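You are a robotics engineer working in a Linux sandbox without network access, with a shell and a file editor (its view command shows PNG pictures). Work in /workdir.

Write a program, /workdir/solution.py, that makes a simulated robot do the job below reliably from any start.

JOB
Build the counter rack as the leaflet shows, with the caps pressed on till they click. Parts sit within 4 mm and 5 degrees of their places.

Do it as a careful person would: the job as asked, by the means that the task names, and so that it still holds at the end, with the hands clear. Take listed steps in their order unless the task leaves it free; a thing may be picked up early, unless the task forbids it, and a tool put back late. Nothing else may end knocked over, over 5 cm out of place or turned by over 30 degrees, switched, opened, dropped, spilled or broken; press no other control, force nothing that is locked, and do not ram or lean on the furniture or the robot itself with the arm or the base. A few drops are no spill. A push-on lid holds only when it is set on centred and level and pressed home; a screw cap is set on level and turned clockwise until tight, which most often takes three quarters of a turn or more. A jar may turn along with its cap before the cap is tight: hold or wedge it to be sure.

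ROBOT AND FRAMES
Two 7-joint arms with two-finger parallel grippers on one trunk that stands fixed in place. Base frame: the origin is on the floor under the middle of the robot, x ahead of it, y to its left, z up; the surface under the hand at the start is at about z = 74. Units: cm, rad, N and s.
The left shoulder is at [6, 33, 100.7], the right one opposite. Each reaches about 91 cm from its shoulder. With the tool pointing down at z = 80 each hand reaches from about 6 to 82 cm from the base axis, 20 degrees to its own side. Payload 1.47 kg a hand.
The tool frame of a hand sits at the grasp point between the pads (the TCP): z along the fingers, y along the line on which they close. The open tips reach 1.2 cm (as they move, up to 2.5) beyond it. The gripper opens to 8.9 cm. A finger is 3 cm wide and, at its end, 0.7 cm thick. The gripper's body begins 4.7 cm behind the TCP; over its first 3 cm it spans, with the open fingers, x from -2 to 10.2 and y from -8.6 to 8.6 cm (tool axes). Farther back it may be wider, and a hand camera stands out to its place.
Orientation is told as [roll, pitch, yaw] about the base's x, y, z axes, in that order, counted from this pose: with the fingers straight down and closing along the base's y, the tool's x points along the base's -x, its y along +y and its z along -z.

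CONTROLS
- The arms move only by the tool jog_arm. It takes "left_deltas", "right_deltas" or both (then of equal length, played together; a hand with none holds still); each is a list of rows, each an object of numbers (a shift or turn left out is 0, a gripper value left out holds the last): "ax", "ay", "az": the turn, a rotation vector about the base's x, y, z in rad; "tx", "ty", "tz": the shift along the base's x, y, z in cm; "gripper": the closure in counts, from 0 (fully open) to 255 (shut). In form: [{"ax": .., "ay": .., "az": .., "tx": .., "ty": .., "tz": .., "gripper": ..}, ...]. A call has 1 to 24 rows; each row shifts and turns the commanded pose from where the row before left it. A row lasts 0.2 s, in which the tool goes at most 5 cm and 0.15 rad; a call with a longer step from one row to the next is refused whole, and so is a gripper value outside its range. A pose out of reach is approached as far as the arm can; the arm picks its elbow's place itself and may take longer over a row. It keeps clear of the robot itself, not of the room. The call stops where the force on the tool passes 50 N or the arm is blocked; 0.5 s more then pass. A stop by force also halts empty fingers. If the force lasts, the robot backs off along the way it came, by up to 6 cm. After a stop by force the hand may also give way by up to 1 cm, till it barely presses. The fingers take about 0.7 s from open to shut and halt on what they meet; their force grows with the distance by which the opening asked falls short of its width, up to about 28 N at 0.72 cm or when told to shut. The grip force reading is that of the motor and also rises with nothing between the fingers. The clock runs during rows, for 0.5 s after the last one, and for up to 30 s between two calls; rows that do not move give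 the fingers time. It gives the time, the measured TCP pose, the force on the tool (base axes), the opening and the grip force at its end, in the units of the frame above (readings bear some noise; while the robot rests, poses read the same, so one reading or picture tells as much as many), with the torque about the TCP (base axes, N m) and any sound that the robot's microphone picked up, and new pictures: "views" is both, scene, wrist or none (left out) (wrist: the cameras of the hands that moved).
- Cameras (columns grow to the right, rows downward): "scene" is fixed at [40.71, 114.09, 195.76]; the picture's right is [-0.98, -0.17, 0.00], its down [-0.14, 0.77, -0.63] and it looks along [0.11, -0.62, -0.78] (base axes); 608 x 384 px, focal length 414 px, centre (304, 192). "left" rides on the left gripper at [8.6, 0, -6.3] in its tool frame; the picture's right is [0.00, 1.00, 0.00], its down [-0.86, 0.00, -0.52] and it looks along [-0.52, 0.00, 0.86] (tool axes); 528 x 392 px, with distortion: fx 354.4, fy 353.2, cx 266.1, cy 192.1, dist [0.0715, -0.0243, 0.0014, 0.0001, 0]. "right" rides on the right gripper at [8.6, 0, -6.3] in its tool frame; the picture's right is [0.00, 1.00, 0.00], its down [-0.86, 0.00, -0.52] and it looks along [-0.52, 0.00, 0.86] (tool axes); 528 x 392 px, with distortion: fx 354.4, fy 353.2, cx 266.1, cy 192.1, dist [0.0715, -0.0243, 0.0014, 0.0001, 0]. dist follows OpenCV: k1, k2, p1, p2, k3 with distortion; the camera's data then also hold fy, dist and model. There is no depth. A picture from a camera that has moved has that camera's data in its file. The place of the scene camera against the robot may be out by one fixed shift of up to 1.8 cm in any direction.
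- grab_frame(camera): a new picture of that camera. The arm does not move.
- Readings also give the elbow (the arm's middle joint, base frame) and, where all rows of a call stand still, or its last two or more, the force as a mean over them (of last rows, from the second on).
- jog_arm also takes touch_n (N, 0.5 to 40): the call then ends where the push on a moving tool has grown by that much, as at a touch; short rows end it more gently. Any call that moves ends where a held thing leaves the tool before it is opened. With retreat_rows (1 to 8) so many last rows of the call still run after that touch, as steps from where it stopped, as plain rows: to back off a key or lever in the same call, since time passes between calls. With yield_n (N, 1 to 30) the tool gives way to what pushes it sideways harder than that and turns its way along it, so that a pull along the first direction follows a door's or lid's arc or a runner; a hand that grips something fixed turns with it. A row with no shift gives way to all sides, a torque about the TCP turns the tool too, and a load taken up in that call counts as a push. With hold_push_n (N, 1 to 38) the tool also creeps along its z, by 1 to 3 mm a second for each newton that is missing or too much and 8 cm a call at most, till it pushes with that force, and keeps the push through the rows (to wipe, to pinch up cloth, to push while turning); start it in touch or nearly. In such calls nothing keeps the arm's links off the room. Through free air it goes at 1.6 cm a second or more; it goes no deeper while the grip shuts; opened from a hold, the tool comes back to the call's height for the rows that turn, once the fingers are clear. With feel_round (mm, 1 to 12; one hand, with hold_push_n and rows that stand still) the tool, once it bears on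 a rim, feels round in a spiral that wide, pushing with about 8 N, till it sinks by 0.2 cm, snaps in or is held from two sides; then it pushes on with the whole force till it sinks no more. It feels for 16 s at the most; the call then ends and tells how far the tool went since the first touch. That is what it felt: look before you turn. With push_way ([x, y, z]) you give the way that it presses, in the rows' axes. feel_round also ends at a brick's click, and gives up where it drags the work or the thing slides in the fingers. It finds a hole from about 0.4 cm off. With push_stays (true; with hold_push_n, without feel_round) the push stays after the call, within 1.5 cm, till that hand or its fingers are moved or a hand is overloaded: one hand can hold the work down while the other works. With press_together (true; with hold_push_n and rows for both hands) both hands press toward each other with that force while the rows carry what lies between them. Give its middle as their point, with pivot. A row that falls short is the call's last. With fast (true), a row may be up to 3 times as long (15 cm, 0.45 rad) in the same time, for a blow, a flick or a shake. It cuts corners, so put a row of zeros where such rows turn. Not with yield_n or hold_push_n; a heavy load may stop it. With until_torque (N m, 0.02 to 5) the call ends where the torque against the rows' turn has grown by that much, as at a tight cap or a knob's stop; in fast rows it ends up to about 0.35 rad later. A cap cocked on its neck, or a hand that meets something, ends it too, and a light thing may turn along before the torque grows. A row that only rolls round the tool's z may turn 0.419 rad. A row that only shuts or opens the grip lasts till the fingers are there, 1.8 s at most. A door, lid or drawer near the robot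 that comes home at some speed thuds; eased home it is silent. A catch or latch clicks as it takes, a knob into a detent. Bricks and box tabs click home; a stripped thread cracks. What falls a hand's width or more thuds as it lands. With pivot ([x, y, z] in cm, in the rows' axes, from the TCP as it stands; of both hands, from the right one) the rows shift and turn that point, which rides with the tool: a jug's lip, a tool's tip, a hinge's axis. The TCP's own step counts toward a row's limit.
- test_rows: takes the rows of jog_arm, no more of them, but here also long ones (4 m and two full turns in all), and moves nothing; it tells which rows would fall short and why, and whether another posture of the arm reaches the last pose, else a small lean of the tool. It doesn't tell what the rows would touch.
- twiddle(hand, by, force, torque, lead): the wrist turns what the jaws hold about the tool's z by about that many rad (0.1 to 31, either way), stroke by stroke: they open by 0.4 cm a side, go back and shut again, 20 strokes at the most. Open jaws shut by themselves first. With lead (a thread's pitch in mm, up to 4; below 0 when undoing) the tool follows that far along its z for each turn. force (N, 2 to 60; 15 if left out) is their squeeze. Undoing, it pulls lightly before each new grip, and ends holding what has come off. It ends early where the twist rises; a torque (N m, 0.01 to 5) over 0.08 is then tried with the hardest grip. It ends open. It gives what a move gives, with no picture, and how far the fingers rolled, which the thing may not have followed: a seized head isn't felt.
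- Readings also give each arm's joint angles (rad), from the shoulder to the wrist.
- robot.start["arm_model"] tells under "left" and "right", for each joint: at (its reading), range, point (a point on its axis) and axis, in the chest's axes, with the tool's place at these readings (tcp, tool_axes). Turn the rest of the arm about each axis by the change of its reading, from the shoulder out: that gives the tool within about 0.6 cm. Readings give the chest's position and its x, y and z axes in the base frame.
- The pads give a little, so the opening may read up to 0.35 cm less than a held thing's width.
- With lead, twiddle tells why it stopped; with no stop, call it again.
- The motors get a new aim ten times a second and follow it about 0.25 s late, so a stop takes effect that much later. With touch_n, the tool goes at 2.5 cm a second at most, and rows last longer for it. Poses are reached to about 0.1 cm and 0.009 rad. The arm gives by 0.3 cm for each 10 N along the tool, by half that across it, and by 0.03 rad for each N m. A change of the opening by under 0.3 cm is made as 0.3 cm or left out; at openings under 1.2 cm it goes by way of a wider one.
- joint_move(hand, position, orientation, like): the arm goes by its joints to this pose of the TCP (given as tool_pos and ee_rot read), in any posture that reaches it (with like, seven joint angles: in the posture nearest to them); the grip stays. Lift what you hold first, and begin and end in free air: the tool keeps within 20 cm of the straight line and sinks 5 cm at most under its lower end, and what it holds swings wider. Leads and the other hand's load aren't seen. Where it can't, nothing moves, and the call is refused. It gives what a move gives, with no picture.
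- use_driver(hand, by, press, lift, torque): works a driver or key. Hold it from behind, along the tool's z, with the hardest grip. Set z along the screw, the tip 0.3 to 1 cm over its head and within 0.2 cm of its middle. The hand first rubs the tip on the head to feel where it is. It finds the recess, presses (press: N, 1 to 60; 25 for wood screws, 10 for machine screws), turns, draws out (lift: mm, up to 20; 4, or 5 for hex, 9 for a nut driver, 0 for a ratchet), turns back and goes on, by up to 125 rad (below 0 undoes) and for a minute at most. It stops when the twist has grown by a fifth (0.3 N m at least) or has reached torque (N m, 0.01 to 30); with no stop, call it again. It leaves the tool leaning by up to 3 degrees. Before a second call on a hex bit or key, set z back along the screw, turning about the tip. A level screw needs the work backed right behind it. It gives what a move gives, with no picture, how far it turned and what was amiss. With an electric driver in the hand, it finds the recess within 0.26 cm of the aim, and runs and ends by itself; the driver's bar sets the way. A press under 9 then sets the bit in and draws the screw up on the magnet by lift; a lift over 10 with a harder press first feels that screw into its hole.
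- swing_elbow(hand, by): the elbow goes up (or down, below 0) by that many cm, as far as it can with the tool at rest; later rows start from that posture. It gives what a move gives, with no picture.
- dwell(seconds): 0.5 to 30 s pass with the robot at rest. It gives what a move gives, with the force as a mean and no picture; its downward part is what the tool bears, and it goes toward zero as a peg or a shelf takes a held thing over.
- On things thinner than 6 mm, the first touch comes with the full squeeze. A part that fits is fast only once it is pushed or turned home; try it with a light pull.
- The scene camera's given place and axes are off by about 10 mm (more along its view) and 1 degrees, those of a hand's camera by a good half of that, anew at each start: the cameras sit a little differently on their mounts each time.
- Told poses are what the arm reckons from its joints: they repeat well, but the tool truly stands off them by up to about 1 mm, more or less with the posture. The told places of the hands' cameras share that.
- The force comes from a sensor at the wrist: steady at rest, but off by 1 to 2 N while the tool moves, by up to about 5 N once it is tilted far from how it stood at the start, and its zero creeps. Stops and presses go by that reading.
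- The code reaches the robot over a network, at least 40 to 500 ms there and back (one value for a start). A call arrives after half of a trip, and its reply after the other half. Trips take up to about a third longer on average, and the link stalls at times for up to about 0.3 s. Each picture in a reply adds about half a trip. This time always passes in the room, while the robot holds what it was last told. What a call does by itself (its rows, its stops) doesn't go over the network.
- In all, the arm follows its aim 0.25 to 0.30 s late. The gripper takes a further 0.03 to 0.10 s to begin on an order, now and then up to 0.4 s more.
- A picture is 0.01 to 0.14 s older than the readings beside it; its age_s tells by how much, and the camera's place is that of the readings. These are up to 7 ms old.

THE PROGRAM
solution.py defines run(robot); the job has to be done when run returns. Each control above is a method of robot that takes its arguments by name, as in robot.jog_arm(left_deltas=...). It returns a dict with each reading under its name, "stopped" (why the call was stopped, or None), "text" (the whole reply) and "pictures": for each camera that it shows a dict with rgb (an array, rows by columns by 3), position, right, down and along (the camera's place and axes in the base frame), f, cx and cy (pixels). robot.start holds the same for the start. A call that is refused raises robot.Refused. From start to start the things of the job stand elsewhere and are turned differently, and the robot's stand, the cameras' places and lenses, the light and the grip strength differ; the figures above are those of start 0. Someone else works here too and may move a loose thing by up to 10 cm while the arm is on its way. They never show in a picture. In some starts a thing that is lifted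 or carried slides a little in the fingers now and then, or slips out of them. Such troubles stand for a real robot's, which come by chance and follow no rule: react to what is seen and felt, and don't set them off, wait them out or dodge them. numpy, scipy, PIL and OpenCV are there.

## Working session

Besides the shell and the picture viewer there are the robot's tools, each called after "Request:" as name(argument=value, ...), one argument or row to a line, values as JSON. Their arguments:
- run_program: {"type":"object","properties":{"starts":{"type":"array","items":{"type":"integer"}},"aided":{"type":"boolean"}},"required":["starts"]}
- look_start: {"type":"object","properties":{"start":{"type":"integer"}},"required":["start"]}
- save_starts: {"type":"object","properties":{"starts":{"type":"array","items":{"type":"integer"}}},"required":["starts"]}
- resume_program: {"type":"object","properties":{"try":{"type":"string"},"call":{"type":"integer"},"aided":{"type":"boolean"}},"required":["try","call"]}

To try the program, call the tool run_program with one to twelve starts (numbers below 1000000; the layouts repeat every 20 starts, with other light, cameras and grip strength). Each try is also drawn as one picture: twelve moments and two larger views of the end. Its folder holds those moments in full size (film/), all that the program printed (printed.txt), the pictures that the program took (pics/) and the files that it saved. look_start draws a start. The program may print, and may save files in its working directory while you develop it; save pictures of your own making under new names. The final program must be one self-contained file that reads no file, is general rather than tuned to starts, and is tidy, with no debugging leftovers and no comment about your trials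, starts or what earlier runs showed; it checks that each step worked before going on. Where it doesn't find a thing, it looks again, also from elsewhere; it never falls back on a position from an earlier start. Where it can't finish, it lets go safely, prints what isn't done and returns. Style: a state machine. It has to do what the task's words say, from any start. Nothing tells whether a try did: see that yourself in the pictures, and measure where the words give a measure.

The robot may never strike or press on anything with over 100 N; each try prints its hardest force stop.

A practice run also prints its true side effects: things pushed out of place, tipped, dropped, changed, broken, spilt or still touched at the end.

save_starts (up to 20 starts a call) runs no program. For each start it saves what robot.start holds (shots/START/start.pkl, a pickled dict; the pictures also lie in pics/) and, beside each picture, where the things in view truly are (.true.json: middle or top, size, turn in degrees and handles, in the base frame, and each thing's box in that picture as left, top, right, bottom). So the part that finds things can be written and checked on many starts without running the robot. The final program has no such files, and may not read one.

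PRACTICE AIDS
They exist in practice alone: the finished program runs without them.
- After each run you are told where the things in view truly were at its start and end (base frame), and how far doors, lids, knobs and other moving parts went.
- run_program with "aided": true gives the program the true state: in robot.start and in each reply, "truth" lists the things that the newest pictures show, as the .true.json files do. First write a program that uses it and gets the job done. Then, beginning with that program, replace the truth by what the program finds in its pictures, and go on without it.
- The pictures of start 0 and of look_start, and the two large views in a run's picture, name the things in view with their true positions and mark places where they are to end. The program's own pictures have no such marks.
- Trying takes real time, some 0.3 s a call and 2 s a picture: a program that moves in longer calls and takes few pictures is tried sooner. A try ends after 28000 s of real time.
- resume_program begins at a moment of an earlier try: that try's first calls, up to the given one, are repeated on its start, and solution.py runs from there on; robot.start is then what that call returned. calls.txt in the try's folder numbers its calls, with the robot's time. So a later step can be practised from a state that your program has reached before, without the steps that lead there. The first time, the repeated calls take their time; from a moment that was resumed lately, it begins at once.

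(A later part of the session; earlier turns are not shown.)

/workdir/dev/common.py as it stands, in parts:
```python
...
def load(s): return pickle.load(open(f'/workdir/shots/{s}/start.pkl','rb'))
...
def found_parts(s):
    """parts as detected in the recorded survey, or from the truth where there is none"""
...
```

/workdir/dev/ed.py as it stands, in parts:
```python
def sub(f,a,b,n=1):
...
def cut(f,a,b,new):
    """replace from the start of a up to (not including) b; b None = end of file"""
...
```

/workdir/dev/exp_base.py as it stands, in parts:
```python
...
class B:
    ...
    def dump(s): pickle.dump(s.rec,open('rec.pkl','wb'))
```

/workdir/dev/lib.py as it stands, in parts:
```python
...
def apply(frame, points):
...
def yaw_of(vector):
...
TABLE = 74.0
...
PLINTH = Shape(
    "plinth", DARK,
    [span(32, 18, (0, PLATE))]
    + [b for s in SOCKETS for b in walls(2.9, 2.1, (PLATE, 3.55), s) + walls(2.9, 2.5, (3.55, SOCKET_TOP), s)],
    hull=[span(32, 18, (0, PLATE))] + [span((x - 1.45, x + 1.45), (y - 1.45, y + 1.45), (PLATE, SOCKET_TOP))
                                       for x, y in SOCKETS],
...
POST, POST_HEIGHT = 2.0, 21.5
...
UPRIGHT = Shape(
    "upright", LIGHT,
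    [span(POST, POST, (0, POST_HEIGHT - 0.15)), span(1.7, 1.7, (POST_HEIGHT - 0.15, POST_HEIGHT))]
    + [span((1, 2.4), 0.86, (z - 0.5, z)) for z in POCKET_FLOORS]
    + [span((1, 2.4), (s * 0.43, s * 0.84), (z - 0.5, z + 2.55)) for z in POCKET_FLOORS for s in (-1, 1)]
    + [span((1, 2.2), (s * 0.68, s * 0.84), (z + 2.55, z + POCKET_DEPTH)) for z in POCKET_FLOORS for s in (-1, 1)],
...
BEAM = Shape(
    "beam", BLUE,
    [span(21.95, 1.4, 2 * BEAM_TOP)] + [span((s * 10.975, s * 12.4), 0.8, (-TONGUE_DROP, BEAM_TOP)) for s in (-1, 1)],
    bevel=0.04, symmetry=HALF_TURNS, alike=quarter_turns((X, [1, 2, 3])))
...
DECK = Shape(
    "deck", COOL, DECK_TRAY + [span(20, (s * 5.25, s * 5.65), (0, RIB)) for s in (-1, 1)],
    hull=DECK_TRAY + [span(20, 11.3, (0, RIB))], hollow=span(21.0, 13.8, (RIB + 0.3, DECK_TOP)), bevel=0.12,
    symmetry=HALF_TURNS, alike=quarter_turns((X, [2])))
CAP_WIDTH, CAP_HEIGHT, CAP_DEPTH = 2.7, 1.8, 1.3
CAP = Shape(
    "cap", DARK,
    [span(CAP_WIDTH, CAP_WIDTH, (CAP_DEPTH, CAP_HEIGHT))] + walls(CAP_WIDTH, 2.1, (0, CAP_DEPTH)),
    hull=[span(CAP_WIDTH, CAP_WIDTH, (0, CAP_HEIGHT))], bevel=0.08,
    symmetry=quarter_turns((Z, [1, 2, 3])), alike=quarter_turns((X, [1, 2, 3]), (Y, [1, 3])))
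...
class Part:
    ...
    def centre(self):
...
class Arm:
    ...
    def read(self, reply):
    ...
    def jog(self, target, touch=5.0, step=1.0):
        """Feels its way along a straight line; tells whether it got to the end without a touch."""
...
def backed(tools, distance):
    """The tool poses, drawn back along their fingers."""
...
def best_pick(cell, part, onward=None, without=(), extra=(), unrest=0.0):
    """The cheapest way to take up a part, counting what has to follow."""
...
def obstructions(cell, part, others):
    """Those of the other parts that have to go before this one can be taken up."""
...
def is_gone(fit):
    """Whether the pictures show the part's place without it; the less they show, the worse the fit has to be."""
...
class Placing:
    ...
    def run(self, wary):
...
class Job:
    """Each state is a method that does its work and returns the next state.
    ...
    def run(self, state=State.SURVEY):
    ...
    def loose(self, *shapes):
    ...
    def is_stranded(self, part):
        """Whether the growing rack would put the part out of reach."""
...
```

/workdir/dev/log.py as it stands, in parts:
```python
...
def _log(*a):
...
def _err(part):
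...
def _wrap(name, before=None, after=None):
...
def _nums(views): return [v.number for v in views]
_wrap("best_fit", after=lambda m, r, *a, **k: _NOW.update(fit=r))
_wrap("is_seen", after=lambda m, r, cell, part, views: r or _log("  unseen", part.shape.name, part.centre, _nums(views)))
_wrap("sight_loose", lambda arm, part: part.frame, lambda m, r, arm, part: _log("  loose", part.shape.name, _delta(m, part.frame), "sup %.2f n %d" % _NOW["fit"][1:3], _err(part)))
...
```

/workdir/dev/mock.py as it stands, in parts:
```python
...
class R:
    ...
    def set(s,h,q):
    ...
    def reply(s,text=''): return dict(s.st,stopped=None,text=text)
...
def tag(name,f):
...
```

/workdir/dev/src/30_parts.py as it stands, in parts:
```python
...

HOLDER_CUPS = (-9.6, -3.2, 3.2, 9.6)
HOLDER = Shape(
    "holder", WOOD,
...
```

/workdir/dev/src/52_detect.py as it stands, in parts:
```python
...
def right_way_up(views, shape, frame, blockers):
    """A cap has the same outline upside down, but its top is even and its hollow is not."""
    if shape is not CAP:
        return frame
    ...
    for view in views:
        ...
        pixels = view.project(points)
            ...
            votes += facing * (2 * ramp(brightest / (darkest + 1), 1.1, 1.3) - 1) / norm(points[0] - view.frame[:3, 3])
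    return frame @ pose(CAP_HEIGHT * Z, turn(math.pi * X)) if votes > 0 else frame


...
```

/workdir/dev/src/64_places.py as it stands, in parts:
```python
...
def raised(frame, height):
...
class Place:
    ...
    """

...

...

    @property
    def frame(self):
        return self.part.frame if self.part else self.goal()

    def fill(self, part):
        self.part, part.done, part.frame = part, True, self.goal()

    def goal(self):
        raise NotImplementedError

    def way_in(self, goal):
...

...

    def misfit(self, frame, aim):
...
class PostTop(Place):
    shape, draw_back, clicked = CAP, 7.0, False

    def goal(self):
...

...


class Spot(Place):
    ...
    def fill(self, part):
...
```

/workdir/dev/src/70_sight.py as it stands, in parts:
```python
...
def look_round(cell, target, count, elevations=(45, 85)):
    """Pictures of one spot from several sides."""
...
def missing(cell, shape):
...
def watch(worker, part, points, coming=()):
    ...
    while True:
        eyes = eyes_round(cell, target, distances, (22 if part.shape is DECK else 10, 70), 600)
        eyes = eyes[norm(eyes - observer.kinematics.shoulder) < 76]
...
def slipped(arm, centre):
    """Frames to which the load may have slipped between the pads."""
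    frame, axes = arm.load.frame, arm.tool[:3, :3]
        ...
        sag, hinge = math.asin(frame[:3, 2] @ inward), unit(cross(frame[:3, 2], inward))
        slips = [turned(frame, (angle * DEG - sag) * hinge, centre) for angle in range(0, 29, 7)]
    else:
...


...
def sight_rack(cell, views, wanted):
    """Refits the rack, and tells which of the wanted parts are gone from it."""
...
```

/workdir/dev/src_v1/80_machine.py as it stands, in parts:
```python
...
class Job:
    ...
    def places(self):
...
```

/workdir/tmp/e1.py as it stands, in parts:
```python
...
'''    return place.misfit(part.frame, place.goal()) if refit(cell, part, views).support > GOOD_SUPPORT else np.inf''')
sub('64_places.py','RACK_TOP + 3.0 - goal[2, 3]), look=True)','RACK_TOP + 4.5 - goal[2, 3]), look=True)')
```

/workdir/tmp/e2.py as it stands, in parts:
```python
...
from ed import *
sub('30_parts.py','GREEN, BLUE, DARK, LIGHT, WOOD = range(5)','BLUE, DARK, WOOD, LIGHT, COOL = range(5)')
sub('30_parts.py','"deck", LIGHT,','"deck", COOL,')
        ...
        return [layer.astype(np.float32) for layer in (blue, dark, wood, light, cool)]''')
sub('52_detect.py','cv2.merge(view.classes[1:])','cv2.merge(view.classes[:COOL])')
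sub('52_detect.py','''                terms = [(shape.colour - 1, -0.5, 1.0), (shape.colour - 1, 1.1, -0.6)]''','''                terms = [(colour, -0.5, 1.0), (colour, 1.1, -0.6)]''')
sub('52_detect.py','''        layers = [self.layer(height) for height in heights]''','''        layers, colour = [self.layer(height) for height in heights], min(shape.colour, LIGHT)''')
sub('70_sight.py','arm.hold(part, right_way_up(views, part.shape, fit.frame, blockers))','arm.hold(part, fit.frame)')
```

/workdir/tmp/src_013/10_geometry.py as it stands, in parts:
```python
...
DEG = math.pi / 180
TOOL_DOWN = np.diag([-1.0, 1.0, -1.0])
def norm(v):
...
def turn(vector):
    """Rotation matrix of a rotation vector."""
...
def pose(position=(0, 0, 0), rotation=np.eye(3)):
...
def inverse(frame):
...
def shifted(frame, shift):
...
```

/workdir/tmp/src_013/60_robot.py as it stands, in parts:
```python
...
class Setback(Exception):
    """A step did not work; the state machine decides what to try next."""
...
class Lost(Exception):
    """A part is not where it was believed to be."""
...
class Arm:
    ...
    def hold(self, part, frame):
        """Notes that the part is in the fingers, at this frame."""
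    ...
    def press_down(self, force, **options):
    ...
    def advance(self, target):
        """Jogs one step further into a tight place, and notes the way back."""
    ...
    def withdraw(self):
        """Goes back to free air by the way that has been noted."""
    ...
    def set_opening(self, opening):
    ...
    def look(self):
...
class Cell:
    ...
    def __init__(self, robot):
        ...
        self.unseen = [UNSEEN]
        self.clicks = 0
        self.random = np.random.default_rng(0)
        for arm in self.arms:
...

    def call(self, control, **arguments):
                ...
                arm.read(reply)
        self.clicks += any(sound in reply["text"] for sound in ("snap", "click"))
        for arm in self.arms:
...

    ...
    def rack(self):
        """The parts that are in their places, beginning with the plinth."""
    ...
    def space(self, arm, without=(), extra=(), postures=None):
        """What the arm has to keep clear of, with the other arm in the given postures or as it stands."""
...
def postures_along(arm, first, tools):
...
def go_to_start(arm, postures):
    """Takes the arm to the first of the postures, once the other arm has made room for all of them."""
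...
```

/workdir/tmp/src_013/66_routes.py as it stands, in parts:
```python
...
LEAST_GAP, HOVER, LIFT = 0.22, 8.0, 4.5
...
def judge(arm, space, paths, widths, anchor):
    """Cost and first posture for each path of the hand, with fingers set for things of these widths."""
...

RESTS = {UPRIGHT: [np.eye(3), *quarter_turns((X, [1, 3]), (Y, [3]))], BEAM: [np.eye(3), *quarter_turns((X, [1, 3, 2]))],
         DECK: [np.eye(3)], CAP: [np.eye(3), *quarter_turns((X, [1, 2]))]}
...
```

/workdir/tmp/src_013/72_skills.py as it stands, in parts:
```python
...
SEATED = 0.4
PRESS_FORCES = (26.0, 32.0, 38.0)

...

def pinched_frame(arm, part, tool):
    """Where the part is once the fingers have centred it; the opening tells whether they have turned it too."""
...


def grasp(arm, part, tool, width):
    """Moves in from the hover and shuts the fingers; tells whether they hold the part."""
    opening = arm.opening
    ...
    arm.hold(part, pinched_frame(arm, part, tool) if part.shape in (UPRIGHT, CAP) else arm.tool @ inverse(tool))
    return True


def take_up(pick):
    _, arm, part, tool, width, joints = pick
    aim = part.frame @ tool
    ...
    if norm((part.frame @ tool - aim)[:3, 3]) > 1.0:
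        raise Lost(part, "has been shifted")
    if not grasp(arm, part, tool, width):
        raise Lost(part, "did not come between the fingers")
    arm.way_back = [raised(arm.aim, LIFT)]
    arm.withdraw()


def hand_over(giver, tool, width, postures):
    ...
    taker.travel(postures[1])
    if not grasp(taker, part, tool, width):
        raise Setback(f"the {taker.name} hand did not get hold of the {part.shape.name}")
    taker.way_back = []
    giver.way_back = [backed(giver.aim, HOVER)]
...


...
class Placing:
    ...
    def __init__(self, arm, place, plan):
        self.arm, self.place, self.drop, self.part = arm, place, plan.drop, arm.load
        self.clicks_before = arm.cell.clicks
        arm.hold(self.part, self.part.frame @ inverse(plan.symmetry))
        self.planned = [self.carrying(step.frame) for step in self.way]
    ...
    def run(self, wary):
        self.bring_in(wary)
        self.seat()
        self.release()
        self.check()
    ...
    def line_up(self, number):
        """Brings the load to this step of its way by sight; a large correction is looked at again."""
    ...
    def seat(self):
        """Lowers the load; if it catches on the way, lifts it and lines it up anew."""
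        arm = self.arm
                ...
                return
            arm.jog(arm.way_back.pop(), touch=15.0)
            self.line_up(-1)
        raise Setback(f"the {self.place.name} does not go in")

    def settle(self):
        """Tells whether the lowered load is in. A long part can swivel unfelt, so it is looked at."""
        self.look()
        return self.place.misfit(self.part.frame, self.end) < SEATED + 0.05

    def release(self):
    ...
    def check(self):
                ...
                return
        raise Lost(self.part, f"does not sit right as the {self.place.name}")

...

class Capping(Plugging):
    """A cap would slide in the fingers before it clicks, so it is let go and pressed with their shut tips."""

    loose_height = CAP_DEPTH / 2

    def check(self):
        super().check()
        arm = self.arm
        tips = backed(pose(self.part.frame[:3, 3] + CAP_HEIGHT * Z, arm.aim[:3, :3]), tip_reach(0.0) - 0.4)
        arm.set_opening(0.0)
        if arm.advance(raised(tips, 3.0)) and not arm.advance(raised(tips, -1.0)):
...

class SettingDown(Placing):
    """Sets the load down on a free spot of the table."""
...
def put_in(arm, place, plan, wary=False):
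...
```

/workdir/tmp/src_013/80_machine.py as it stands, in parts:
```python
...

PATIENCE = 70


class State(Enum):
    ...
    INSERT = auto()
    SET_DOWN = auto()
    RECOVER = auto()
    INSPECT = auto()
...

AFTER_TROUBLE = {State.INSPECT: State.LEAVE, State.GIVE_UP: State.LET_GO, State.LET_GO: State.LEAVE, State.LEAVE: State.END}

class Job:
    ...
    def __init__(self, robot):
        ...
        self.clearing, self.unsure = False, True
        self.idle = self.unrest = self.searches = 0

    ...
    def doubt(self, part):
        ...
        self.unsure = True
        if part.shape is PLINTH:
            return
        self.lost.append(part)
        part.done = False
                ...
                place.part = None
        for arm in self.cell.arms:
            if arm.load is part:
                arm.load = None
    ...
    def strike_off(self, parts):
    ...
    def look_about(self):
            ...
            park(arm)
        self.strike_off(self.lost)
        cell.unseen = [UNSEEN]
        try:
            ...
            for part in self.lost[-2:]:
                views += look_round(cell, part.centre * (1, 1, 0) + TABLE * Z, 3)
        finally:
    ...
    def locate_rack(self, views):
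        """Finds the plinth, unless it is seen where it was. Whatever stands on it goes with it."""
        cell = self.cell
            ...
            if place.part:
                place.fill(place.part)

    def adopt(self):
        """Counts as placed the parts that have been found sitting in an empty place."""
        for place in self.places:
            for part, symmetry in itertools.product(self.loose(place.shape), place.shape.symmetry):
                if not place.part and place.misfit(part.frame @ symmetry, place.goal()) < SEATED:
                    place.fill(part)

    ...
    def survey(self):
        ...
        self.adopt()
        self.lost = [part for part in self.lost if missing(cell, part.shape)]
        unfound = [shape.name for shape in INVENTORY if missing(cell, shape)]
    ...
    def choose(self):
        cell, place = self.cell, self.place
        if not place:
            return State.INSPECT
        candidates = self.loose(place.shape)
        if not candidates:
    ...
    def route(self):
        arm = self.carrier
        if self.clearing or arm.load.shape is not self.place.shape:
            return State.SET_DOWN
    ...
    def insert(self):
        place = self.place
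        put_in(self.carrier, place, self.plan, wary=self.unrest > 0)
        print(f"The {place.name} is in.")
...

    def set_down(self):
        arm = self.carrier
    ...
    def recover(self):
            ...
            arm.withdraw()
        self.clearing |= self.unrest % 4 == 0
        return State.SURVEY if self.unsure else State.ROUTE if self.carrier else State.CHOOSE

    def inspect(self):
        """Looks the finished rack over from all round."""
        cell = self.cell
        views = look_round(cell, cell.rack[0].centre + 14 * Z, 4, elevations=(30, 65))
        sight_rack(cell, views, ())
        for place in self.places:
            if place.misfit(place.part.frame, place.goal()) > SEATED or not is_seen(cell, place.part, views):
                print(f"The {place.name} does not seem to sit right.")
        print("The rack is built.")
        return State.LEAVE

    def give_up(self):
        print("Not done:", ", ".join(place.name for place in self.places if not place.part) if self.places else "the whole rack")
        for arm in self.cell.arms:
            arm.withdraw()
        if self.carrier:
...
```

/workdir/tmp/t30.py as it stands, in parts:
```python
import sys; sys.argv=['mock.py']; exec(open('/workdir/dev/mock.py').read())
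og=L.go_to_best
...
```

```bash
cd /workdir; python3 - <<'E'
import sys; sys.path.insert(0,'dev')
from ed import *
# --- sight
sub('70_sight.py','''    """Frames to which the load may have slipped between the pads."""''','''    """Frames to which the load may have slipped between the pads. A deck that sags prises them apart."""''')
sub('70_sight.py','for angle in range(0, 29, 7)]','for angle in np.arange(0, max(200 * (arm.opening - 0.33), 1), 7)[:5]]')
sub('70_sight.py','(22 if part.shape is DECK else 10, 70)','(28 if part.shape is DECK else 10, 70)')
# --- robot
sub('60_robot.py','        self.clicks = 0\n','        self.click_heard = False\n')
sub('60_robot.py','self.clicks += any(','self.click_heard |= any(')
# --- places
sub('64_places.py','''    def goal(self):
        raise NotImplementedError
''','''    def vacate(self):
        self.part.done, self.part = False, None

    def goal(self):
        raise NotImplementedError
''')
sub('64_places.py','''    shape, draw_back, clicked = CAP, 7.0, False
''','''    shape, draw_back, clicked, presses = CAP, 7.0, False, 0
''')
# --- routes: pressing
sub('66_routes.py','''RESTS = {''','''TIP_CORNER, TIP_RADIUS = np.array([0.9, 0.0, 1.82]), 0.6
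Press = namedtuple("Press", "cost arm offset joints")


def plan_press(cell, cap, unrest):
    """The best way to bear on the middle of a cap with shut finger tips: flat, or leaning, on one corner."""
    leans, yaws = np.array(list(itertools.product((0, -25, 25, -45, 45, -65, 65), range(0, 360, 15)))).T
    rotations = turn(np.outer(yaws * DEG, Z)) @ turn(np.outer(leans * DEG, Y)) @ TOOL_DOWN
    corners = TIP_CORNER * np.stack([-np.sign(leans), *np.ones((2, len(leans)))], 1)
    offsets = pose((CAP_HEIGHT + TIP_RADIUS) * Z - np.einsum("nij,nj->ni", rotations, corners), rotations)
    over, presses = raised(shifted(offsets, cap.frame[:3, 3]), 1.2), []
    for arm in cell.arms:
        costs, joints = judge(arm, cell.space(arm, [cap], postures=()), np.stack([backed(over, 5.0), over], 1), np.zeros(len(over)), 1)
        costs = costs + 0.12 * np.abs(leans) + 2 * unrest * cell.random.random(len(costs))
        best = np.argmin(costs)
        presses.append(Press(costs[best], arm, offsets[best], joints[best]))
    return min(presses, key=lambda press: press.cost)


RESTS = {''')
# --- skills
sub('72_skills.py','PRESS_FORCES = (26.0, 32.0, 38.0)','PRESS_FORCES = (24.0, 30.0)')
cut('72_skills.py','def pinched_frame(','def take_up(','''def pinched_frame(arm, part):
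    """Where the part is once the fingers have centred it; the opening tells whether they have turned it too."""
    tool = inverse(part.frame) @ arm.tool
    spins = np.arange(-45, 46, 3) * DEG if part.shape in (UPRIGHT, CAP) and abs(tool[2, 1]) < 0.1 else np.zeros(1)
    turned_tools = pose(rotation=turn(np.outer(spins, Z))) @ tool
    widths = np.abs(turned_tools[:, :3, 1]) @ np.diff(part.shape.hull[0])[:, 0]
    return arm.tool @ inverse(turned_tools[np.argmin(np.abs(widths - arm.opening) + 0.3 * np.abs(spins))])


def grasp(arm, part, tool, width):
    """Moves in from the hover and shuts the fingers on the part."""
    opening, aim = arm.opening, part.frame @ tool
    if arm.advance(backed(aim, 0.6 * HOVER)):
        arm.advance(aim)
    if norm((arm.tool - aim)[:3, 3]) > 0.45:
        raise Setback(f"the {arm.name} hand touched something on its way to the {part.shape.name}")
    arm.set_opening(0.0)
    narrowest = min(width, np.diff(part.shape.hull[0]).min() if part.shape is not CAP else CAP_WIDTH)
    if not max(0.4 * narrowest, narrowest - 0.45) < arm.opening < width + 0.5:
        arm.set_opening(opening)
        raise Setback(f"the {arm.name} hand did not get hold of the {part.shape.name}")
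    arm.hold(part, pinched_frame(arm, part))


''')
sub('72_skills.py','''    if not grasp(arm, part, tool, width):
        raise Lost(part, "did not come between the fingers")
''','''    grasp(arm, part, tool, width)
''')
sub('72_skills.py','''        raise Lost(part, "has been shifted")''','''        raise Lost(part, "has been shifted")''')
sub('72_skills.py','''    if not grasp(taker, part, tool, width):
        raise Setback(f"the {taker.name} hand did not get hold of the {part.shape.name}")
''','''    grasp(taker, part, tool, width)
''')
sub('72_skills.py','        self.clicks_before = arm.cell.clicks\n','')
sub('72_skills.py','''        raise Lost(self.part, f"does not sit right''','''        self.place.vacate()
        raise Lost(self.part, f"does not sit right''')
cut('72_skills.py','class Capping(Plugging):','class SettingDown(','''class Capping(Plugging):
    """A cap is only set on, as it would slide in the fingers before it clicks."""

    loose_height = CAP_DEPTH / 2

    def settle(self):
        return super().settle()


''')
sub('72_skills.py','''

    def settle(self):
        return super().settle()
''','\n')
open('dev/src/72_skills.py','a').write('''

def press_home(place, press):
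    """Presses on a cap with the shut finger tips until it clicks."""
    _, arm, offset, joints = press
    cap = place.part
    go_to_start(arm, postures_along(arm, joints, [shifted(offset, cap.frame[:3, 3])]))
    arm.set_opening(0.0)
    if sight_rack(arm.cell, [arm.look()], [cap]):
        raise Lost(cap, "is no longer on its upright")
    bearing = shifted(offset, cap.frame[:3, 3])
    if not arm.advance(raised(bearing, 1.2)) or arm.advance(raised(bearing, -0.8)):
        raise Lost(cap, "was not felt where it was seen")
    for force in PRESS_FORCES:
        arm.press_down(force)
        if arm.cell.click_heard:
            place.clicked, arm.cell.click_heard = True, False
            return arm.withdraw()
    raise Setback(f"the {place.name} has not clicked")
''')
# --- machine
sub('80_machine.py','PATIENCE = 70\n','PATIENCE, MOST_PRESSES, MOST_INSPECTIONS = 70, 6, 3\n')
sub('80_machine.py','    SET_DOWN = auto()\n','    PRESS = auto()\n    SET_DOWN = auto()\n')
sub('80_machine.py','{State.INSPECT: State.LEAVE, State.GIVE_UP','{State.GIVE_UP')
sub('80_machine.py','self.idle = self.unrest = self.searches = 0','self.idle = self.unrest = self.searches = self.inspections = 0')
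sub('80_machine.py','''    @property
    def carrier(self):''','''    @property
    def unclicked(self):
        return [place for place in self.places if place.shape is CAP and place.part and not place.clicked]

    @property
    def to_press(self):
        return next((place for place in self.unclicked if place.presses < MOST_PRESSES), None)

    @property
    def carrier(self):''')
cut('80_machine.py','''        if part.shape is PLINTH:
            return
''','''        for arm in self.cell.arms:
            if arm.load is part''','''        if part.shape is not PLINTH and part not in self.lost:
            self.lost.append(part)
''')
sub('80_machine.py','''        self.strike_off(self.lost)
''','''        self.strike_off([part for part in self.lost if not part.done])
''')
sub('80_machine.py','look_round(cell, part.centre * (1, 1, 0) + TABLE * Z, 3)','look_round(cell, part.centre if part.done else np.r_[part.centre[:2], TABLE], 3)')
sub('80_machine.py','''        """Finds the plinth, unless it is seen where it was. Whatever stands on it goes with it."""''','''        """Finds the plinth, unless it is seen where it was. Whatever is not seen to be gone from it goes with it."""''')
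sub('80_machine.py','''                place.fill(place.part)

''','''                place.fill(place.part)
        gone = sight_rack(cell, views, [part for part in self.lost if part.done])
        self.strike_off(gone)
        for place in self.places:
            if place.part in gone:
                place.vacate()

''')
sub('80_machine.py','self.lost = [part for part in self.lost if missing(cell, part.shape)]','self.lost = [part for part in self.lost if not part.done and missing(cell, part.shape)]')
sub('80_machine.py','''        if not place:
            return State.INSPECT
''','''        if self.to_press:
            return State.PRESS
        if not place:
            return State.INSPECT
''')
sub('80_machine.py','''        if self.clearing or arm.load.shape is not self.place.shape:''','''        if self.clearing or arm.load.shape is not self.place.shape:''')
sub('80_machine.py','''        place = self.place
        put_in(''','''        place, self.cell.click_heard = self.place, False
        put_in(''')
sub('80_machine.py','''    def set_down(self):''','''    def press(self):
        place = self.to_press
        place.presses += 1
        plan = plan_press(self.cell, place.part, self.unrest)
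        if not np.isfinite(plan.cost):
            raise Setback(f"the {place.name} cannot be pressed")
        press_home(place, plan)
        print(f"The {place.name} has clicked.")
        self.idle = self.unrest = 0
        return State.CHOOSE

    def set_down(self):''')
sub('80_machine.py','''        self.clearing |= self.unrest % 4 == 0
''','''        self.unsure |= self.unrest % 3 == 0
        self.clearing |= self.unrest % 4 == 0
''')
cut('80_machine.py','    def inspect(self):','    def give_up(','''    def inspect(self):
        """Looks the finished rack over from all round."""
        cell = self.cell
        self.inspections += 1
        views = look_round(cell, cell.rack[0].centre + 14 * Z, 4, elevations=(30, 65))
        gone = sight_rack(cell, views, cell.rack)
        if gone and self.inspections < MOST_INSPECTIONS:
            raise Lost(gone[-1], "is not to be seen in the rack")
        faults = [f"the {place.name} does not seem to sit right" for place in self.places
                  if place.part in gone or place.misfit(place.part.frame, place.goal()) > SEATED]
        faults += [f"the {place.name} has not clicked" for place in self.unclicked]
        print(f"Not done: {', '.join(faults)}." if faults else "The rack is built.")
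        return State.LEAVE

''')
sub('80_machine.py','''        print("Not done:", ", ".join(place.name for place in self.places if not place.part) if self.places else "the whole rack")''','''        undone = [place.name for place in self.places if not place.part or place in self.unclicked]
        print(f"Not done: {', '.join(undone or ['the last look' if self.places else 'the whole rack'])}.")''')
sub('64_places.py','''    def goal(self):
        return self.bearers[0].frame @ pose((POST_HEIGHT''','''    def vacate(self):
        super().vacate()
        self.clicked, self.presses = False, 0

    def goal(self):
        return self.bearers[0].frame @ pose((POST_HEIGHT''')
E
sed -n '/^class Plugging/,/^class SettingDown/p' dev/src/72_skills.py; cat dev/mock.py dev/resume.py; cat dev/src/10_geometry.py | grep -n "TOOL_DOWN\|^def "
```

```text
class Plugging(Placing):
    """A part that catches on the rim of its seat is felt into it."""

    loose_height = SEATED

    def settle(self):
        if self.height > self.loose_height:
            self.arm.press_down(12.0, feel_round=4)
        return self.height < self.loose_height


class Capping(Plugging):
    """A cap is only set on, as it would slide in the fingers before it clicks."""

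    loose_height = CAP_DEPTH / 2


class SettingDown(Placing):
"""planner-only run: perfect perception, kinematic robot.  mock.py [-v] [-dP] layouts"""
import sys,time,traceback,io,contextlib; sys.path.insert(0,'/workdir/dev')
from common import *; import lib as L; from lib import *
np.set_printoptions(precision=2,suppress=True,linewidth=200)
V='-v' in sys.argv; DROP=float(next((a[2:] for a in sys.argv if a.startswith('-d')),0))
class R:
    class Refused(Exception): pass
    def __init__(s,n):
        s.start=load(n); s.st={k:v for k,v in s.start.items() if k!='pictures'}; s.hint=0; s.rng=np.random.default_rng(n); s.t=0; s.pics=0
    def K(s,h): return s.job.cell.arms[h=='right'].kinematics
    def set(s,h,q):
        T=s.K(h).forward(q); s.st[h+'_joint angles']=q; s.st[h+'_tool_pos']=T[:3,3]; s.st[h+'_ee_rot']=Rotation.from_matrix(T[:3,:3]@TOOL_DOWN).as_euler('xyz')
    def reply(s,text=''): return dict(s.st,stopped=None,text=text)
    def joint_move(s,hand,position,orientation,like):
        s.set(hand,np.array(like)); s.t+=3.5
        a=s.job.cell.arms[hand=='right']
        if a.load and s.rng.random()<DROP: s.st[hand+'_opening']=0.; s.lost.append((a.load.shape,np.array(position))); s.dropped.append(a.load); LOG.append('DROP')
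        return s.reply()
    def jog_arm(s,left_deltas=None,right_deltas=None,**kw):
        h='left' if left_deltas else 'right'; rows=left_deltas or right_deltas; q=np.array(s.st[h+'_joint angles']); T=s.K(h).forward(q); s.t+=.7
        for r in rows:
            d=np.array([r.get(k,0.) for k in ROW_KEYS]); T=pose(T[:3,3]+d[:3],turn(d[3:])@T[:3,:3]); s.t+=max(.2,norm(d[:3])/2.5)
            q,e=s.K(h).follow(q,T[None],6); q=q[0]
            if e[0]>.15 or s.K(h).slack(q)<0: LOG.append('SHORT%.1f'%e[0])
            if 'gripper' in r: s.st[h+'_opening']=s.hint if r['gripper']==255 else FULL_OPENING*(1-r['gripper']/255)
        s.set(h,q); return s.reply('click' if 'hold_push_n' in kw else '')
class Vw:
    def __init__(s,arm): s.frame=arm.tool@CAMERA
def look(arm): arm.cell.robot.pics+=1; return Vw(arm)
L.Arm.look=look
L.find_plinth=lambda cell,views: next(p for p in cell.robot.P if p.shape is PLINTH).frame
L.is_seen=lambda *a: True
L.still_there=lambda *a: True
def stock(cell,views,hints=()):
    r=cell.robot; cell.parts+=[h for h in hints if h not in r.dropped]; cell.parts+=[p for p in r.P if p.shape is not PLINTH]; r.P=[]
    for sh,at in r.lost:
        rests=[sh.alike[k][:3,:3] for k in range(len(sh.alike))] if sh in (CAP,BEAM) else RESTS[sh][-3:]
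        for k in range(500):
            Rr=turn(Z*r.rng.uniform(0,7))@rests[r.rng.integers(len(rests))]
            c=at+r.rng.normal(0,3+k/20,3); c[0]=max(c[0],34)
            f=sh.resting(pose(c-Rr@sh.middle,Rr),TABLE)
            if body_gaps(f[None],solid(pose(),sh.hull),merged([solid(*p.blocker) for p in cell.parts]))[0]>.1: break
        cell.parts.append(Part(sh,f)); LOG.append(str(cell.parts[-1].centre[:2].round())+str(f[2,:3].round()))
    r.lost=[]
L.take_stock=stock; L.adjust=lambda *a,**k: None
for n in ('sight_loose','sight_rack','sight_load','sight_seated'): setattr(L,n,lambda *a,**k: 0)
ow=L.watch
def watch(*a,**k):
    n=0
    for v in ow(*a,**k): n+=1; yield v
    LOG.append('V%d'%n)
L.watch=watch
g=L.grasp
def grasp(arm,part,tool,width,*a): arm.cell.robot.hint=width; return g(arm,part,tool,width,*a)
L.grasp=grasp
def tag(name,f):
    o=getattr(L,name)
    def w(*a,**k):
        LOG.append(f(*a,**k))
        if V: print(LOG[-1],file=sys.stderr)
        return o(*a,**k)
    setattr(L,name,w)
tag('take_up',lambda p:'|%s%s%.0f'%(p.part.shape.name[0],p.arm.name[0].upper(),p.cost)); tag('hand_over',lambda *a:'H'); tag('put_in',lambda a,p,pl,**k:'S' if isinstance(p,Spot) else 'i%.0f'%pl.cost+('^%.1f'%pl.drop if pl.drop else ''))
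for s in [int(a) for a in sys.argv[1:] if a[0]!='-']:
    LOG=[]; r=R(s); r.P=found_parts(s); r.lost=[]; r.dropped=[]; t=time.time(); r.job=Job(r); out=io.StringIO()
    try:
        with contextlib.redirect_stdout(out): r.job.run()
    except Exception: traceback.print_exc()
    msgs=[l for l in out.getvalue().split('\n') if l and not l.endswith('is in.') and not l.startswith('pressed') and 'slipped' not in l]
    print(s,'cpu %.0fs robot %.0fs pics %d'%(time.time()-t,r.t,r.pics),''.join(x if x[0] in '|HSi' else ' '+x+' ' for x in LOG),msgs[:6],msgs[6:][-1:],flush=True)
"""resume.py RUN N [addon.py]: solution.py that takes up the beliefs of snapshot N (state entry after call N) of a run"""
import sys,pickle,os,subprocess
sys.path.insert(0,'/workdir/dev')
from common import *
run,n=sys.argv[1],int(sys.argv[2])
d=pickle.load(open(f'/workdir/runs/{run}/snap/{n}.pkl','rb'))
def plain(x):
    if isinstance(x,np.ndarray): return x.tolist()
    if isinstance(x,dict): return {k:plain(v) for k,v in x.items()}
    if isinstance(x,(list,tuple)): return [plain(v) for v in x]
    return x.item() if isinstance(x,np.generic) else x
d['model']=load(int(run.split('start')[1])%20)['arm_model']
open('/workdir/tmp/_resume.py','w').write('_SNAP = '+repr(plain(d))+'''
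def _restored(robot):
    start = dict(robot.dwell(seconds=0.5)); start["arm_model"] = _SNAP["model"]
    class R:
        Refused = robot.Refused
        def __getattr__(s, name): return getattr(robot, name)
    r = R(); r.start = start
    job = Job(r); cell = job.cell; cell.unseen = []
    SH = {x.name: x for x in (PLINTH, UPRIGHT, BEAM, DECK, CAP, HOLDER, LEAFLET)}
    cell.parts = [Part(SH[name], np.array(frame), done) for name, frame, done in _SNAP["parts"]]
    job.places = rack_places(cell.parts[0])
    for place, k in zip(job.places, _SNAP["places"]): place.part = None if k is None else cell.parts[k]
    job.lost = [Part(SH[name], np.array(f)) if k is None else cell.parts[k] for name, f, k in _SNAP["lost"]]
    job.unsure, job.clearing = _SNAP["unsure"], _SNAP["clearing"]
    for arm in cell.arms:
        d = _SNAP["arms"][arm.name]; arm.camera.error, arm.camera.table_tone = np.array(d["error"]), np.array(d["tone"])
        arm.way_back = [np.array(v) for v in d["way_back"]]
        if d["load"] is not None:
            arm.load, arm.grip, arm.pinch = cell.parts[d["load"]], np.array(d["grip"]), d["pinch"]; arm.load.frame = arm.tool @ arm.grip
        arm.withdraw()
    _NOW["n"] += %d + 1
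    return job
def run(robot):
    job = _restored(robot)
    job.run(State.SURVEY if job.unsure else State.ROUTE if job.carrier else State.CHOOSE)
'''%n)
subprocess.run(['python3','/workdir/dev/build.py','/workdir/dev/log.py','/workdir/tmp/_resume.py',*sys.argv[3:]])
7:TOOL_DOWN = np.diag([-1.0, 1.0, -1.0])
10:def norm(v):
14:def dot(a, b):
18:def cross(a, b):
24:def unit(v):
29:def wrap(angle):
33:def turn(vector):
38:def turn_vector(matrix):
42:def pose(position=(0, 0, 0), rotation=np.eye(3)):
49:def inverse(frame):
54:def apply(frame, points):
58:def shifted(frame, shift):
64:def turned(frame, vector, centre):
70:def difference(a, b):
75:def between(a, b, share):
80:def axes_from(approach, closing):
86:def heading(angle):
90:def yaw_of(vector):
```

```bash
cd /workdir; python3 - <<'E'
import sys; sys.path.insert(0,'dev')
from ed import *
sub('72_skills.py','''        self.seat()
        self.release()''','''        if not self.seat():
            raise Setback(f"the {self.place.name} does not go in")
        self.release()''')
sub('72_skills.py','''"""Lowers the load; if it catches on the way, lifts it and lines it up anew."""''','''"""Lowers the load; if it catches on the way, lifts it and lines it up anew. Tells whether it is in."""''')
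sub('72_skills.py','''                return
            arm.jog(arm.way_back.pop(), touch=15.0)
            self.line_up(-1)
        raise Setback(f"the {self.place.name} does not go in")
''','''                return True
            arm.jog(arm.way_back.pop(), touch=15.0)
            self.line_up(-1)
        return False
''')
sub('72_skills.py','''    loose_height = CAP_DEPTH / 2
''','''    loose_height = CAP_DEPTH / 2

    def seat(self):
        """A cap that will not go on at all is taken to be upside down."""
        seated = super().seat()
        if not seated:
            self.arm.hold(self.part, self.part.frame @ CAP_FLIP)
        return seated
''')
sub('30_parts.py','''
HOLDER_CUPS =''','''CAP_FLIP = pose(CAP_HEIGHT * Z, turn(math.pi * X))

HOLDER_CUPS =''')
sub('52_detect.py','frame @ pose(CAP_HEIGHT * Z, turn(math.pi * X)) if','frame @ CAP_FLIP if')
sub('/workdir/dev/log.py','''_wrap("is_seen", after=lambda m, r, cell, part, views: r or _log("  unseen", part.shape.name, part.centre, _nums(views)))''','''_wrap("refit", after=lambda m, r, cell, part, views, *a: r.support > 0.33 or _log("  faint", part.shape.name, part.centre, _nums(views), "sup %.2f n %d" % r[1:3], "GONE" * int(is_gone(r))))
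_wrap("right_way_up", after=lambda m, r, views, shape, frame, b: r is frame or _log("  cap flipped", apply(r, CAP.middle), _nums(views), r[2, :3]))
_wrap("press_home", lambda place, p: _log("  press", p.arm.name, place.name, place.part.centre, "cost %.1f" % p.cost, "z", p.offset[:3, 2], "lean %.0f" % (math.asin(p.offset[2, 0]) / DEG)))
_wrap("sight_rack", after=lambda m, r, cell, views, wanted: len(wanted) == 1 and _log("  rack", wanted[0].centre, _err(wanted[0])))''')
sub('/workdir/dev/mock.py','L.is_seen=lambda *a: True\n','')
sub('/workdir/dev/mock.py',"for n in ('sight_loose','sight_rack','sight_load','sight_seated')","L.sight_rack=lambda *a: []\nfor n in ('sight_loose','sight_load','sight_seated')")
sub('/workdir/dev/mock.py',"s.set(h,q); return s.reply('click' if 'hold_push_n' in kw else '')","s.set(h,q); return dict(s.reply('click' if 'hold_push_n' in kw else ''),stopped='touch' if s.st[h+'_opening']==0 and abs(sum(r.get('tz',0) for r in rows)+2)<.01 else None)")
sub('/workdir/dev/mock.py',"tag('hand_over',","tag('press_home',lambda pl,p:(setattr(p.arm.cell.robot,'hint',0),'P%s%.0f'%(p.arm.name[0].upper(),np.degrees(np.arcsin(p.offset[2,0]))))[1]); tag('hand_over',")
sub('/workdir/dev/mock.py',"not l.startswith('pressed')","not l.endswith('has clicked.')")
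sub('/workdir/dev/resume.py',"    job.lost =","    for place in job.places[-4:]: place.clicked = bool(place.part)\n    job.lost =")
E
python3 dev/build.py; export OMP_NUM_THREADS=1 OPENBLAS_NUM_THREADS=1; (timeout 570 python3 dev/mock.py 0 1 2 3 4 5 6 7 8 9 > tmp/m_a.txt 2>&1 & timeout 570 python3 dev/mock.py 10 11 12 13 14 15 16 17 18 19 > tmp/m_b.txt 2>&1; wait); cat tmp/m_a.txt tmp/m_b.txt
```

```text
0 cpu 69s robot 1171s pics 126 |uL3i1|uL2i2|uL6i2|uL9Hi1|bR13Hi5^1.2|bR5i2|dR4i2|bR9Hi3|bR3i1|dL6i1|cL4i3 PL25 |cR4i3 PR25 |cL3i2 PL0 |cL4i3 PR0  ['The rack is built.'] []
1 cpu 82s robot 1321s pics 135 |cL32S|uL2i1|uL6i1|uL3i1|uL8Hi1|bR13HHHHi6^1.2|bR3i1|dR4i2|bR4i2|bR2i1|dL5i1|cL3i2 PL25 |cR3i2 PR-25 |cL3i2 PL0 |cL4i3 PR0  ['The rack is built.'] []
2 cpu 71s robot 1087s pics 120 |cL29S|uL3i1|uL3i2|uL4i1|uL3i1|bL6i3|bR5i2|dR4i2|bR5i3|bR2i1|dL5i1|cL3i2 PL25 |cR3i3 PR25 |cL3i2 PL0 |cL3i2 PR0  ['The rack is built.'] []
3 cpu 77s robot 1267s pics 132 |uL27S|cL31S|uL3i2|uR2i2|uL2i2|uL8Hi2|bR13Hi6^1.2|bR3i2|dR4i2|bR10Hi3|bR4i1|dL8i2|cL4i2 PL25 |cR4i3 PR25 |cL4i2 PL0 |cR3i2 PR0  ['The rack is built.'] []
4 cpu 70s robot 1150s pics 120 |cR28S|uL3i2|uR3i1|uL2i1|uL4i2|bR8i3|bR4i1|dR3i1|bR4i2|bR3i1|dL7i1|cL4i2 PL-25 |cR4i2 PR25 |cR3i3 PR0 |cR3i2 PR0  ['The rack is built.'] []
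5 cpu 68s robot 1154s pics 123 |uL3i2|uL5i2|uL3i1|uL9Hi1|bR13Hi6^1.2|bR2i1|dR4i2|bR6i2|bR3i1|dL5i1|cL3i2 PL25 |cR3i2 PR25 |cL3i2 PL0 |cR3i2 PR0  ['The rack is built.'] []
6 cpu 95s robot 2366s pics 414 |uL3i1|uL9Hi1|uL4i2|uL9Hi2|bR14Hi6^1.2|bR6i2|dR4i2 ['CHOOSE: the beam is out of reach', 'CHOOSE: the beam is out of reach', 'CHOOSE: the beam is out of reach', 'CHOOSE: the beam is out of reach', 'CHOOSE: the beam is out of reach', 'CHOOSE: the beam is out of reach'] ['Not done: upper far beam, upper near beam, upper deck, cap of the far left upright, cap of the far right upright, cap of the near left upright, cap of the near right upright.']
10 cpu 78s robot 1178s pics 123 |uL3i1|uL3i1|uL2i1|uL8Hi1|bR14Hi6^1.2|bR2i1|dR4i2|bR5i2|bR3i1|dL8i3|cL3i2 PL25 |cR4i2 PR25 |cL3i2 PL0 |cL4i2 PR0  ['The rack is built.'] []
11 cpu 73s robot 1100s pics 120 |uL3i1|uR2i1|uL2i1|uL8Hi1|bL5i3|bR3i1|dR3i2|bR5i4|bR2i1|dL6i2|cL3i2 PL25 |cR3i3 PR-25 |cL3i2 PL0 |cL3i2 PR0  ['The rack is built.'] []
12 cpu 46s robot 1138s pics 123 |uL4i1|uL3i2|uL4i1|uL4i1|bR13Hi7^1.2|bR7i4|dR6i3|bR10Hi2|bR5i2|dL6i1|cL3i3 PL25 |cL4i3 PR25 |cL3i2 PL0 |cL3i2 PL-25  ['The rack is built.'] []
13 cpu 53s robot 1054s pics 117 |uL3i1|uL6i5|uL3i1|uL3i1|bR5i3|bR3i2|dR3i2|bR3i2|bR2i1|dL6i2|cL4i2 PL-25 |cR4i2 PR25 |cR3i2 PL0 |cR3i2 PR0  ['The rack is built.'] []
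14 cpu 66s robot 1193s pics 123 |uL3i1|uR5i2|uL2i1|uL8Hi2|bR14Hi6^1.2|bR3i1|dR4i2|bR5i2|bR4i1|dL5i1|cL3i2 PL25 |cR4i2 PR25 |cL3i2 PL0 |cR3i2 PR0  ['The rack is built.'] []
15 cpu 64s robot 1246s pics 126 |uL3i1|uL6i3|uL8Hi2|uL11Hi1|bR13Hi6^1.2|bR3i1|dR4i1|bR4i2|bR3i1|dL5i1|cL3i2 PL25 |cR3i2 PR25 |cL3i2 PL0 |cR3i2 PR0  ['The rack is built.'] []
16 cpu 87s robot 1263s pics 129 |cR29S|uL2i2|uL3i1|uL3|uL3i2|uL8Hi2|bR13Hi6^1.2|bR2i1|dR4i2|bR5i2|bR4i1|dL5i1|cL3i2 PL-25 |cR4i2 PR25 |cL3i2 PL0 |cR3i2 PR0  ['PICK: there is no free path for the left arm', 'The rack is built.'] []
17 cpu 62s robot 1318s pics 129 |cR29S|uL2i2|uL6i5|uL4i1|uL7Hi1|bR13Hi6^1.2|bR3i1|dR4i1|bR9Hi3|bR6i1|dL9i1|cL3i2 PL-25 |cR5i2 PR25 |cL3i2 PL0 |cR4i3 PR0  ['The rack is built.'] []
```

```bash
cd /workdir; export OMP_NUM_THREADS=1 OPENBLAS_NUM_THREADS=1; (timeout 570 python3 dev/mock.py 7 8 9 18 19 > tmp/m_a.txt 2>&1 &) ; cat > tmp/d6.py <<'E'
import sys; sys.argv=['x']; exec(open('/workdir/dev/mock.py').read())
LOG=[]; s=6; r=R(s); r.P=found_parts(s); r.lost=[]; r.dropped=[]; j=r.job=Job(r)
for p in r.P: print(p.shape.name,p.centre.round(1),round(yaw_of(p.frame[:3,0])/DEG))
oc=Job.choose
def ch(self):
    try: return oc(self)
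    except Lost:
        import pickle; pickle.dump([(p.shape.name,p.frame,p.done) for p in self.cell.parts],open('tmp/d6.pkl','wb'))
        cell=self.cell
        for b in self.loose(BEAM):
            print('beam',b.centre,best_pick(cell,b).cost,self.is_stranded(b),[ (o.shape.name,o.centre) for o in obstructions(cell,b,[o for o in self.loose(*RESTS) if o is not b])])
            for o in [[o] for o in cell.parts if o is not b and norm(o.centre-b.centre)<30]: print('   without',o[0].shape.name,o[0].centre.round(),best_pick(cell,b,None,o).cost)
        raise SystemExit
Job.choose=ch
j.run()
E
python3 tmp/d6.py
```

```text
beam [ 67.9 -16.5  75.1] 3
beam [ 65.  -20.1  75.1] 0
beam [ 63.9 -23.5  75.1] 0
beam [ 59.2 -30.5  75.1] -178
deck [64.1 31.6 75.4] -6
deck [ 48.7 -47.   75.4] -74
plinth [66.   5.  75.9] -90
upright [90.7 20.  84.8] -24
upright [84.  44.3 84.8] 25
upright [85.  37.3 84.8] 28
upright [44.7 33.4 84.8] 51
cap [47.  15.4 74.9] 148
cap [47.6 26.9 74.9] -137
cap [40.1 20.5 74.9] -177
cap [48.4  4.6 74.9] -86
holder [66.  48.1 75.5] -1
leaflet [ 90.9 -33.5  79.5] 0
The far left upright is in.
The far right upright is in.
The near left upright is in.
The near right upright is in.
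The lower far beam is in.
The lower near beam is in.
The lower deck is in.
beam [ 65.  -20.1  75.1] inf False [('beam', array([ 63.9, -23.5,  75.1]))]
   without plinth [66.  5. 76.] inf
   without beam [60.  5. 81.] inf
   without beam [ 64. -24.  75.] 25.989955631965582
   without beam [72.  5. 81.] inf
   without deck [66.  5. 83.] inf
   without upright [60. -9. 86.] inf
   without upright [72. -8. 86.] inf
   without cap [48.  5. 75.] inf
   without leaflet [ 91. -34.  80.] inf
beam [ 63.9 -23.5  75.1] inf False [('beam', array([ 65. , -20.1,  75.1]))]
   without plinth [66.  5. 76.] inf
   without beam [60.  5. 81.] inf
   without beam [ 65. -20.  75.] 25.962304721537656
   without deck [66.  5. 83.] inf
   without upright [60. -9. 86.] inf
   without upright [72. -8. 86.] inf
   without leaflet [ 91. -34.  80.] inf
```

```bash
cd /workdir; export OMP_NUM_THREADS=1 OPENBLAS_NUM_THREADS=1; cat > tmp/d1.py <<'E'
import sys; sys.argv=['x']; exec(open('/workdir/dev/mock.py').read())
LOG=[]; s=1; r=R(s); r.P=found_parts(s); r.lost=[]; r.dropped=[]; j=r.job=Job(r)
om=L.plan_meeting
def pm(g,tool,w):
    x=om(g,tool,w); print('   meet',tool[:3,3],tool[:3,2],tool[:3,1],x is not None); return x
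L.plan_meeting=pm
orr=Job.route
def ro(self):
    s=orr(self); a=self.carrier; t=inverse(a.grip)
    if a.load.shape is BEAM: print(a.name,t[:3,3],t[:3,2],t[:3,1],'direct',self.plan.cost,s,self.handover and self.handover.cost)
    if a.load.shape is DECK: raise SystemExit
    return s
Job.route=ro
j.run()
E
python3 tmp/d1.py; cat tmp/m_a.txt
```

```text
The far left upright is in.
The far right upright is in.
The near left upright is in.
   meet [-0.5   0.   21.07] [ 0.5  -0.   -0.87] [0. 1. 0.] True
The near right upright is in.
   meet [-9.51  0.   -0.87] [0.87 0.   0.5 ] [0. 1. 0.] True
right [4.   0.   1.75] [ 0. -0. -1.] [ 0.  1. -0.] direct inf State.HAND_OVER 15.287752151489258
   meet [9.51 0.   0.87] [-0.87  0.   -0.5 ] [0. 1. 0.] True
left [-9.51 -0.   -0.87] [ 0.87 -0.    0.5 ] [0. 1. 0.] direct inf State.HAND_OVER 15.549181938171387
   meet [-5.23  0.   -1.23] [0.71 0.   0.71] [0. 1. 0.] True
right [9.51 0.   0.87] [-0.87  0.   -0.5 ] [0. 1. 0.] direct inf State.HAND_OVER 15.416540145874023
   meet [ 2.  -1.6  0. ] [0. 1. 0.] [0. 0. 1.] True
left [-5.23 -0.   -1.23] [0.71 0.   0.71] [-0.  1. -0.] direct inf State.HAND_OVER 11.592236518859863
right [ 2.  -1.6  0. ] [-0.  1. -0.] [-0.  0.  1.] direct 5.633821546202796 State.INSERT 11.592236518859863
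The lower far beam is in.
right [ 2.   -0.    1.75] [-0. -0. -1.] [ 0.  1. -0.] direct 1.4165308191309605 State.INSERT 11.592236518859863
The lower near beam is in.
7 cpu 66s robot 1171s pics 120 |cR29S|uL4i2|uR4i1|uL4i1|uL6i1|bR8i4|bR4i1|dR3i1|bR4i2|bR5i1|dL5i2|cL4i2 PL-25 |cR4i2 PR25 |cR3i2 PR0 |cR4i2 PR0  ['The rack is built.'] []
8 cpu 59s robot 1179s pics 120 |cL30S|uL4i2|uL5i2|uL3i1|uL3i1|bR6i4|bR3i1|dR4i1|bR4i2|bR3i1|dR5i2|cR4i3 PL25 |cR4i2 PR25 |cR3i2 PL0 |cR3i2 PR0  ['The rack is built.'] []
```

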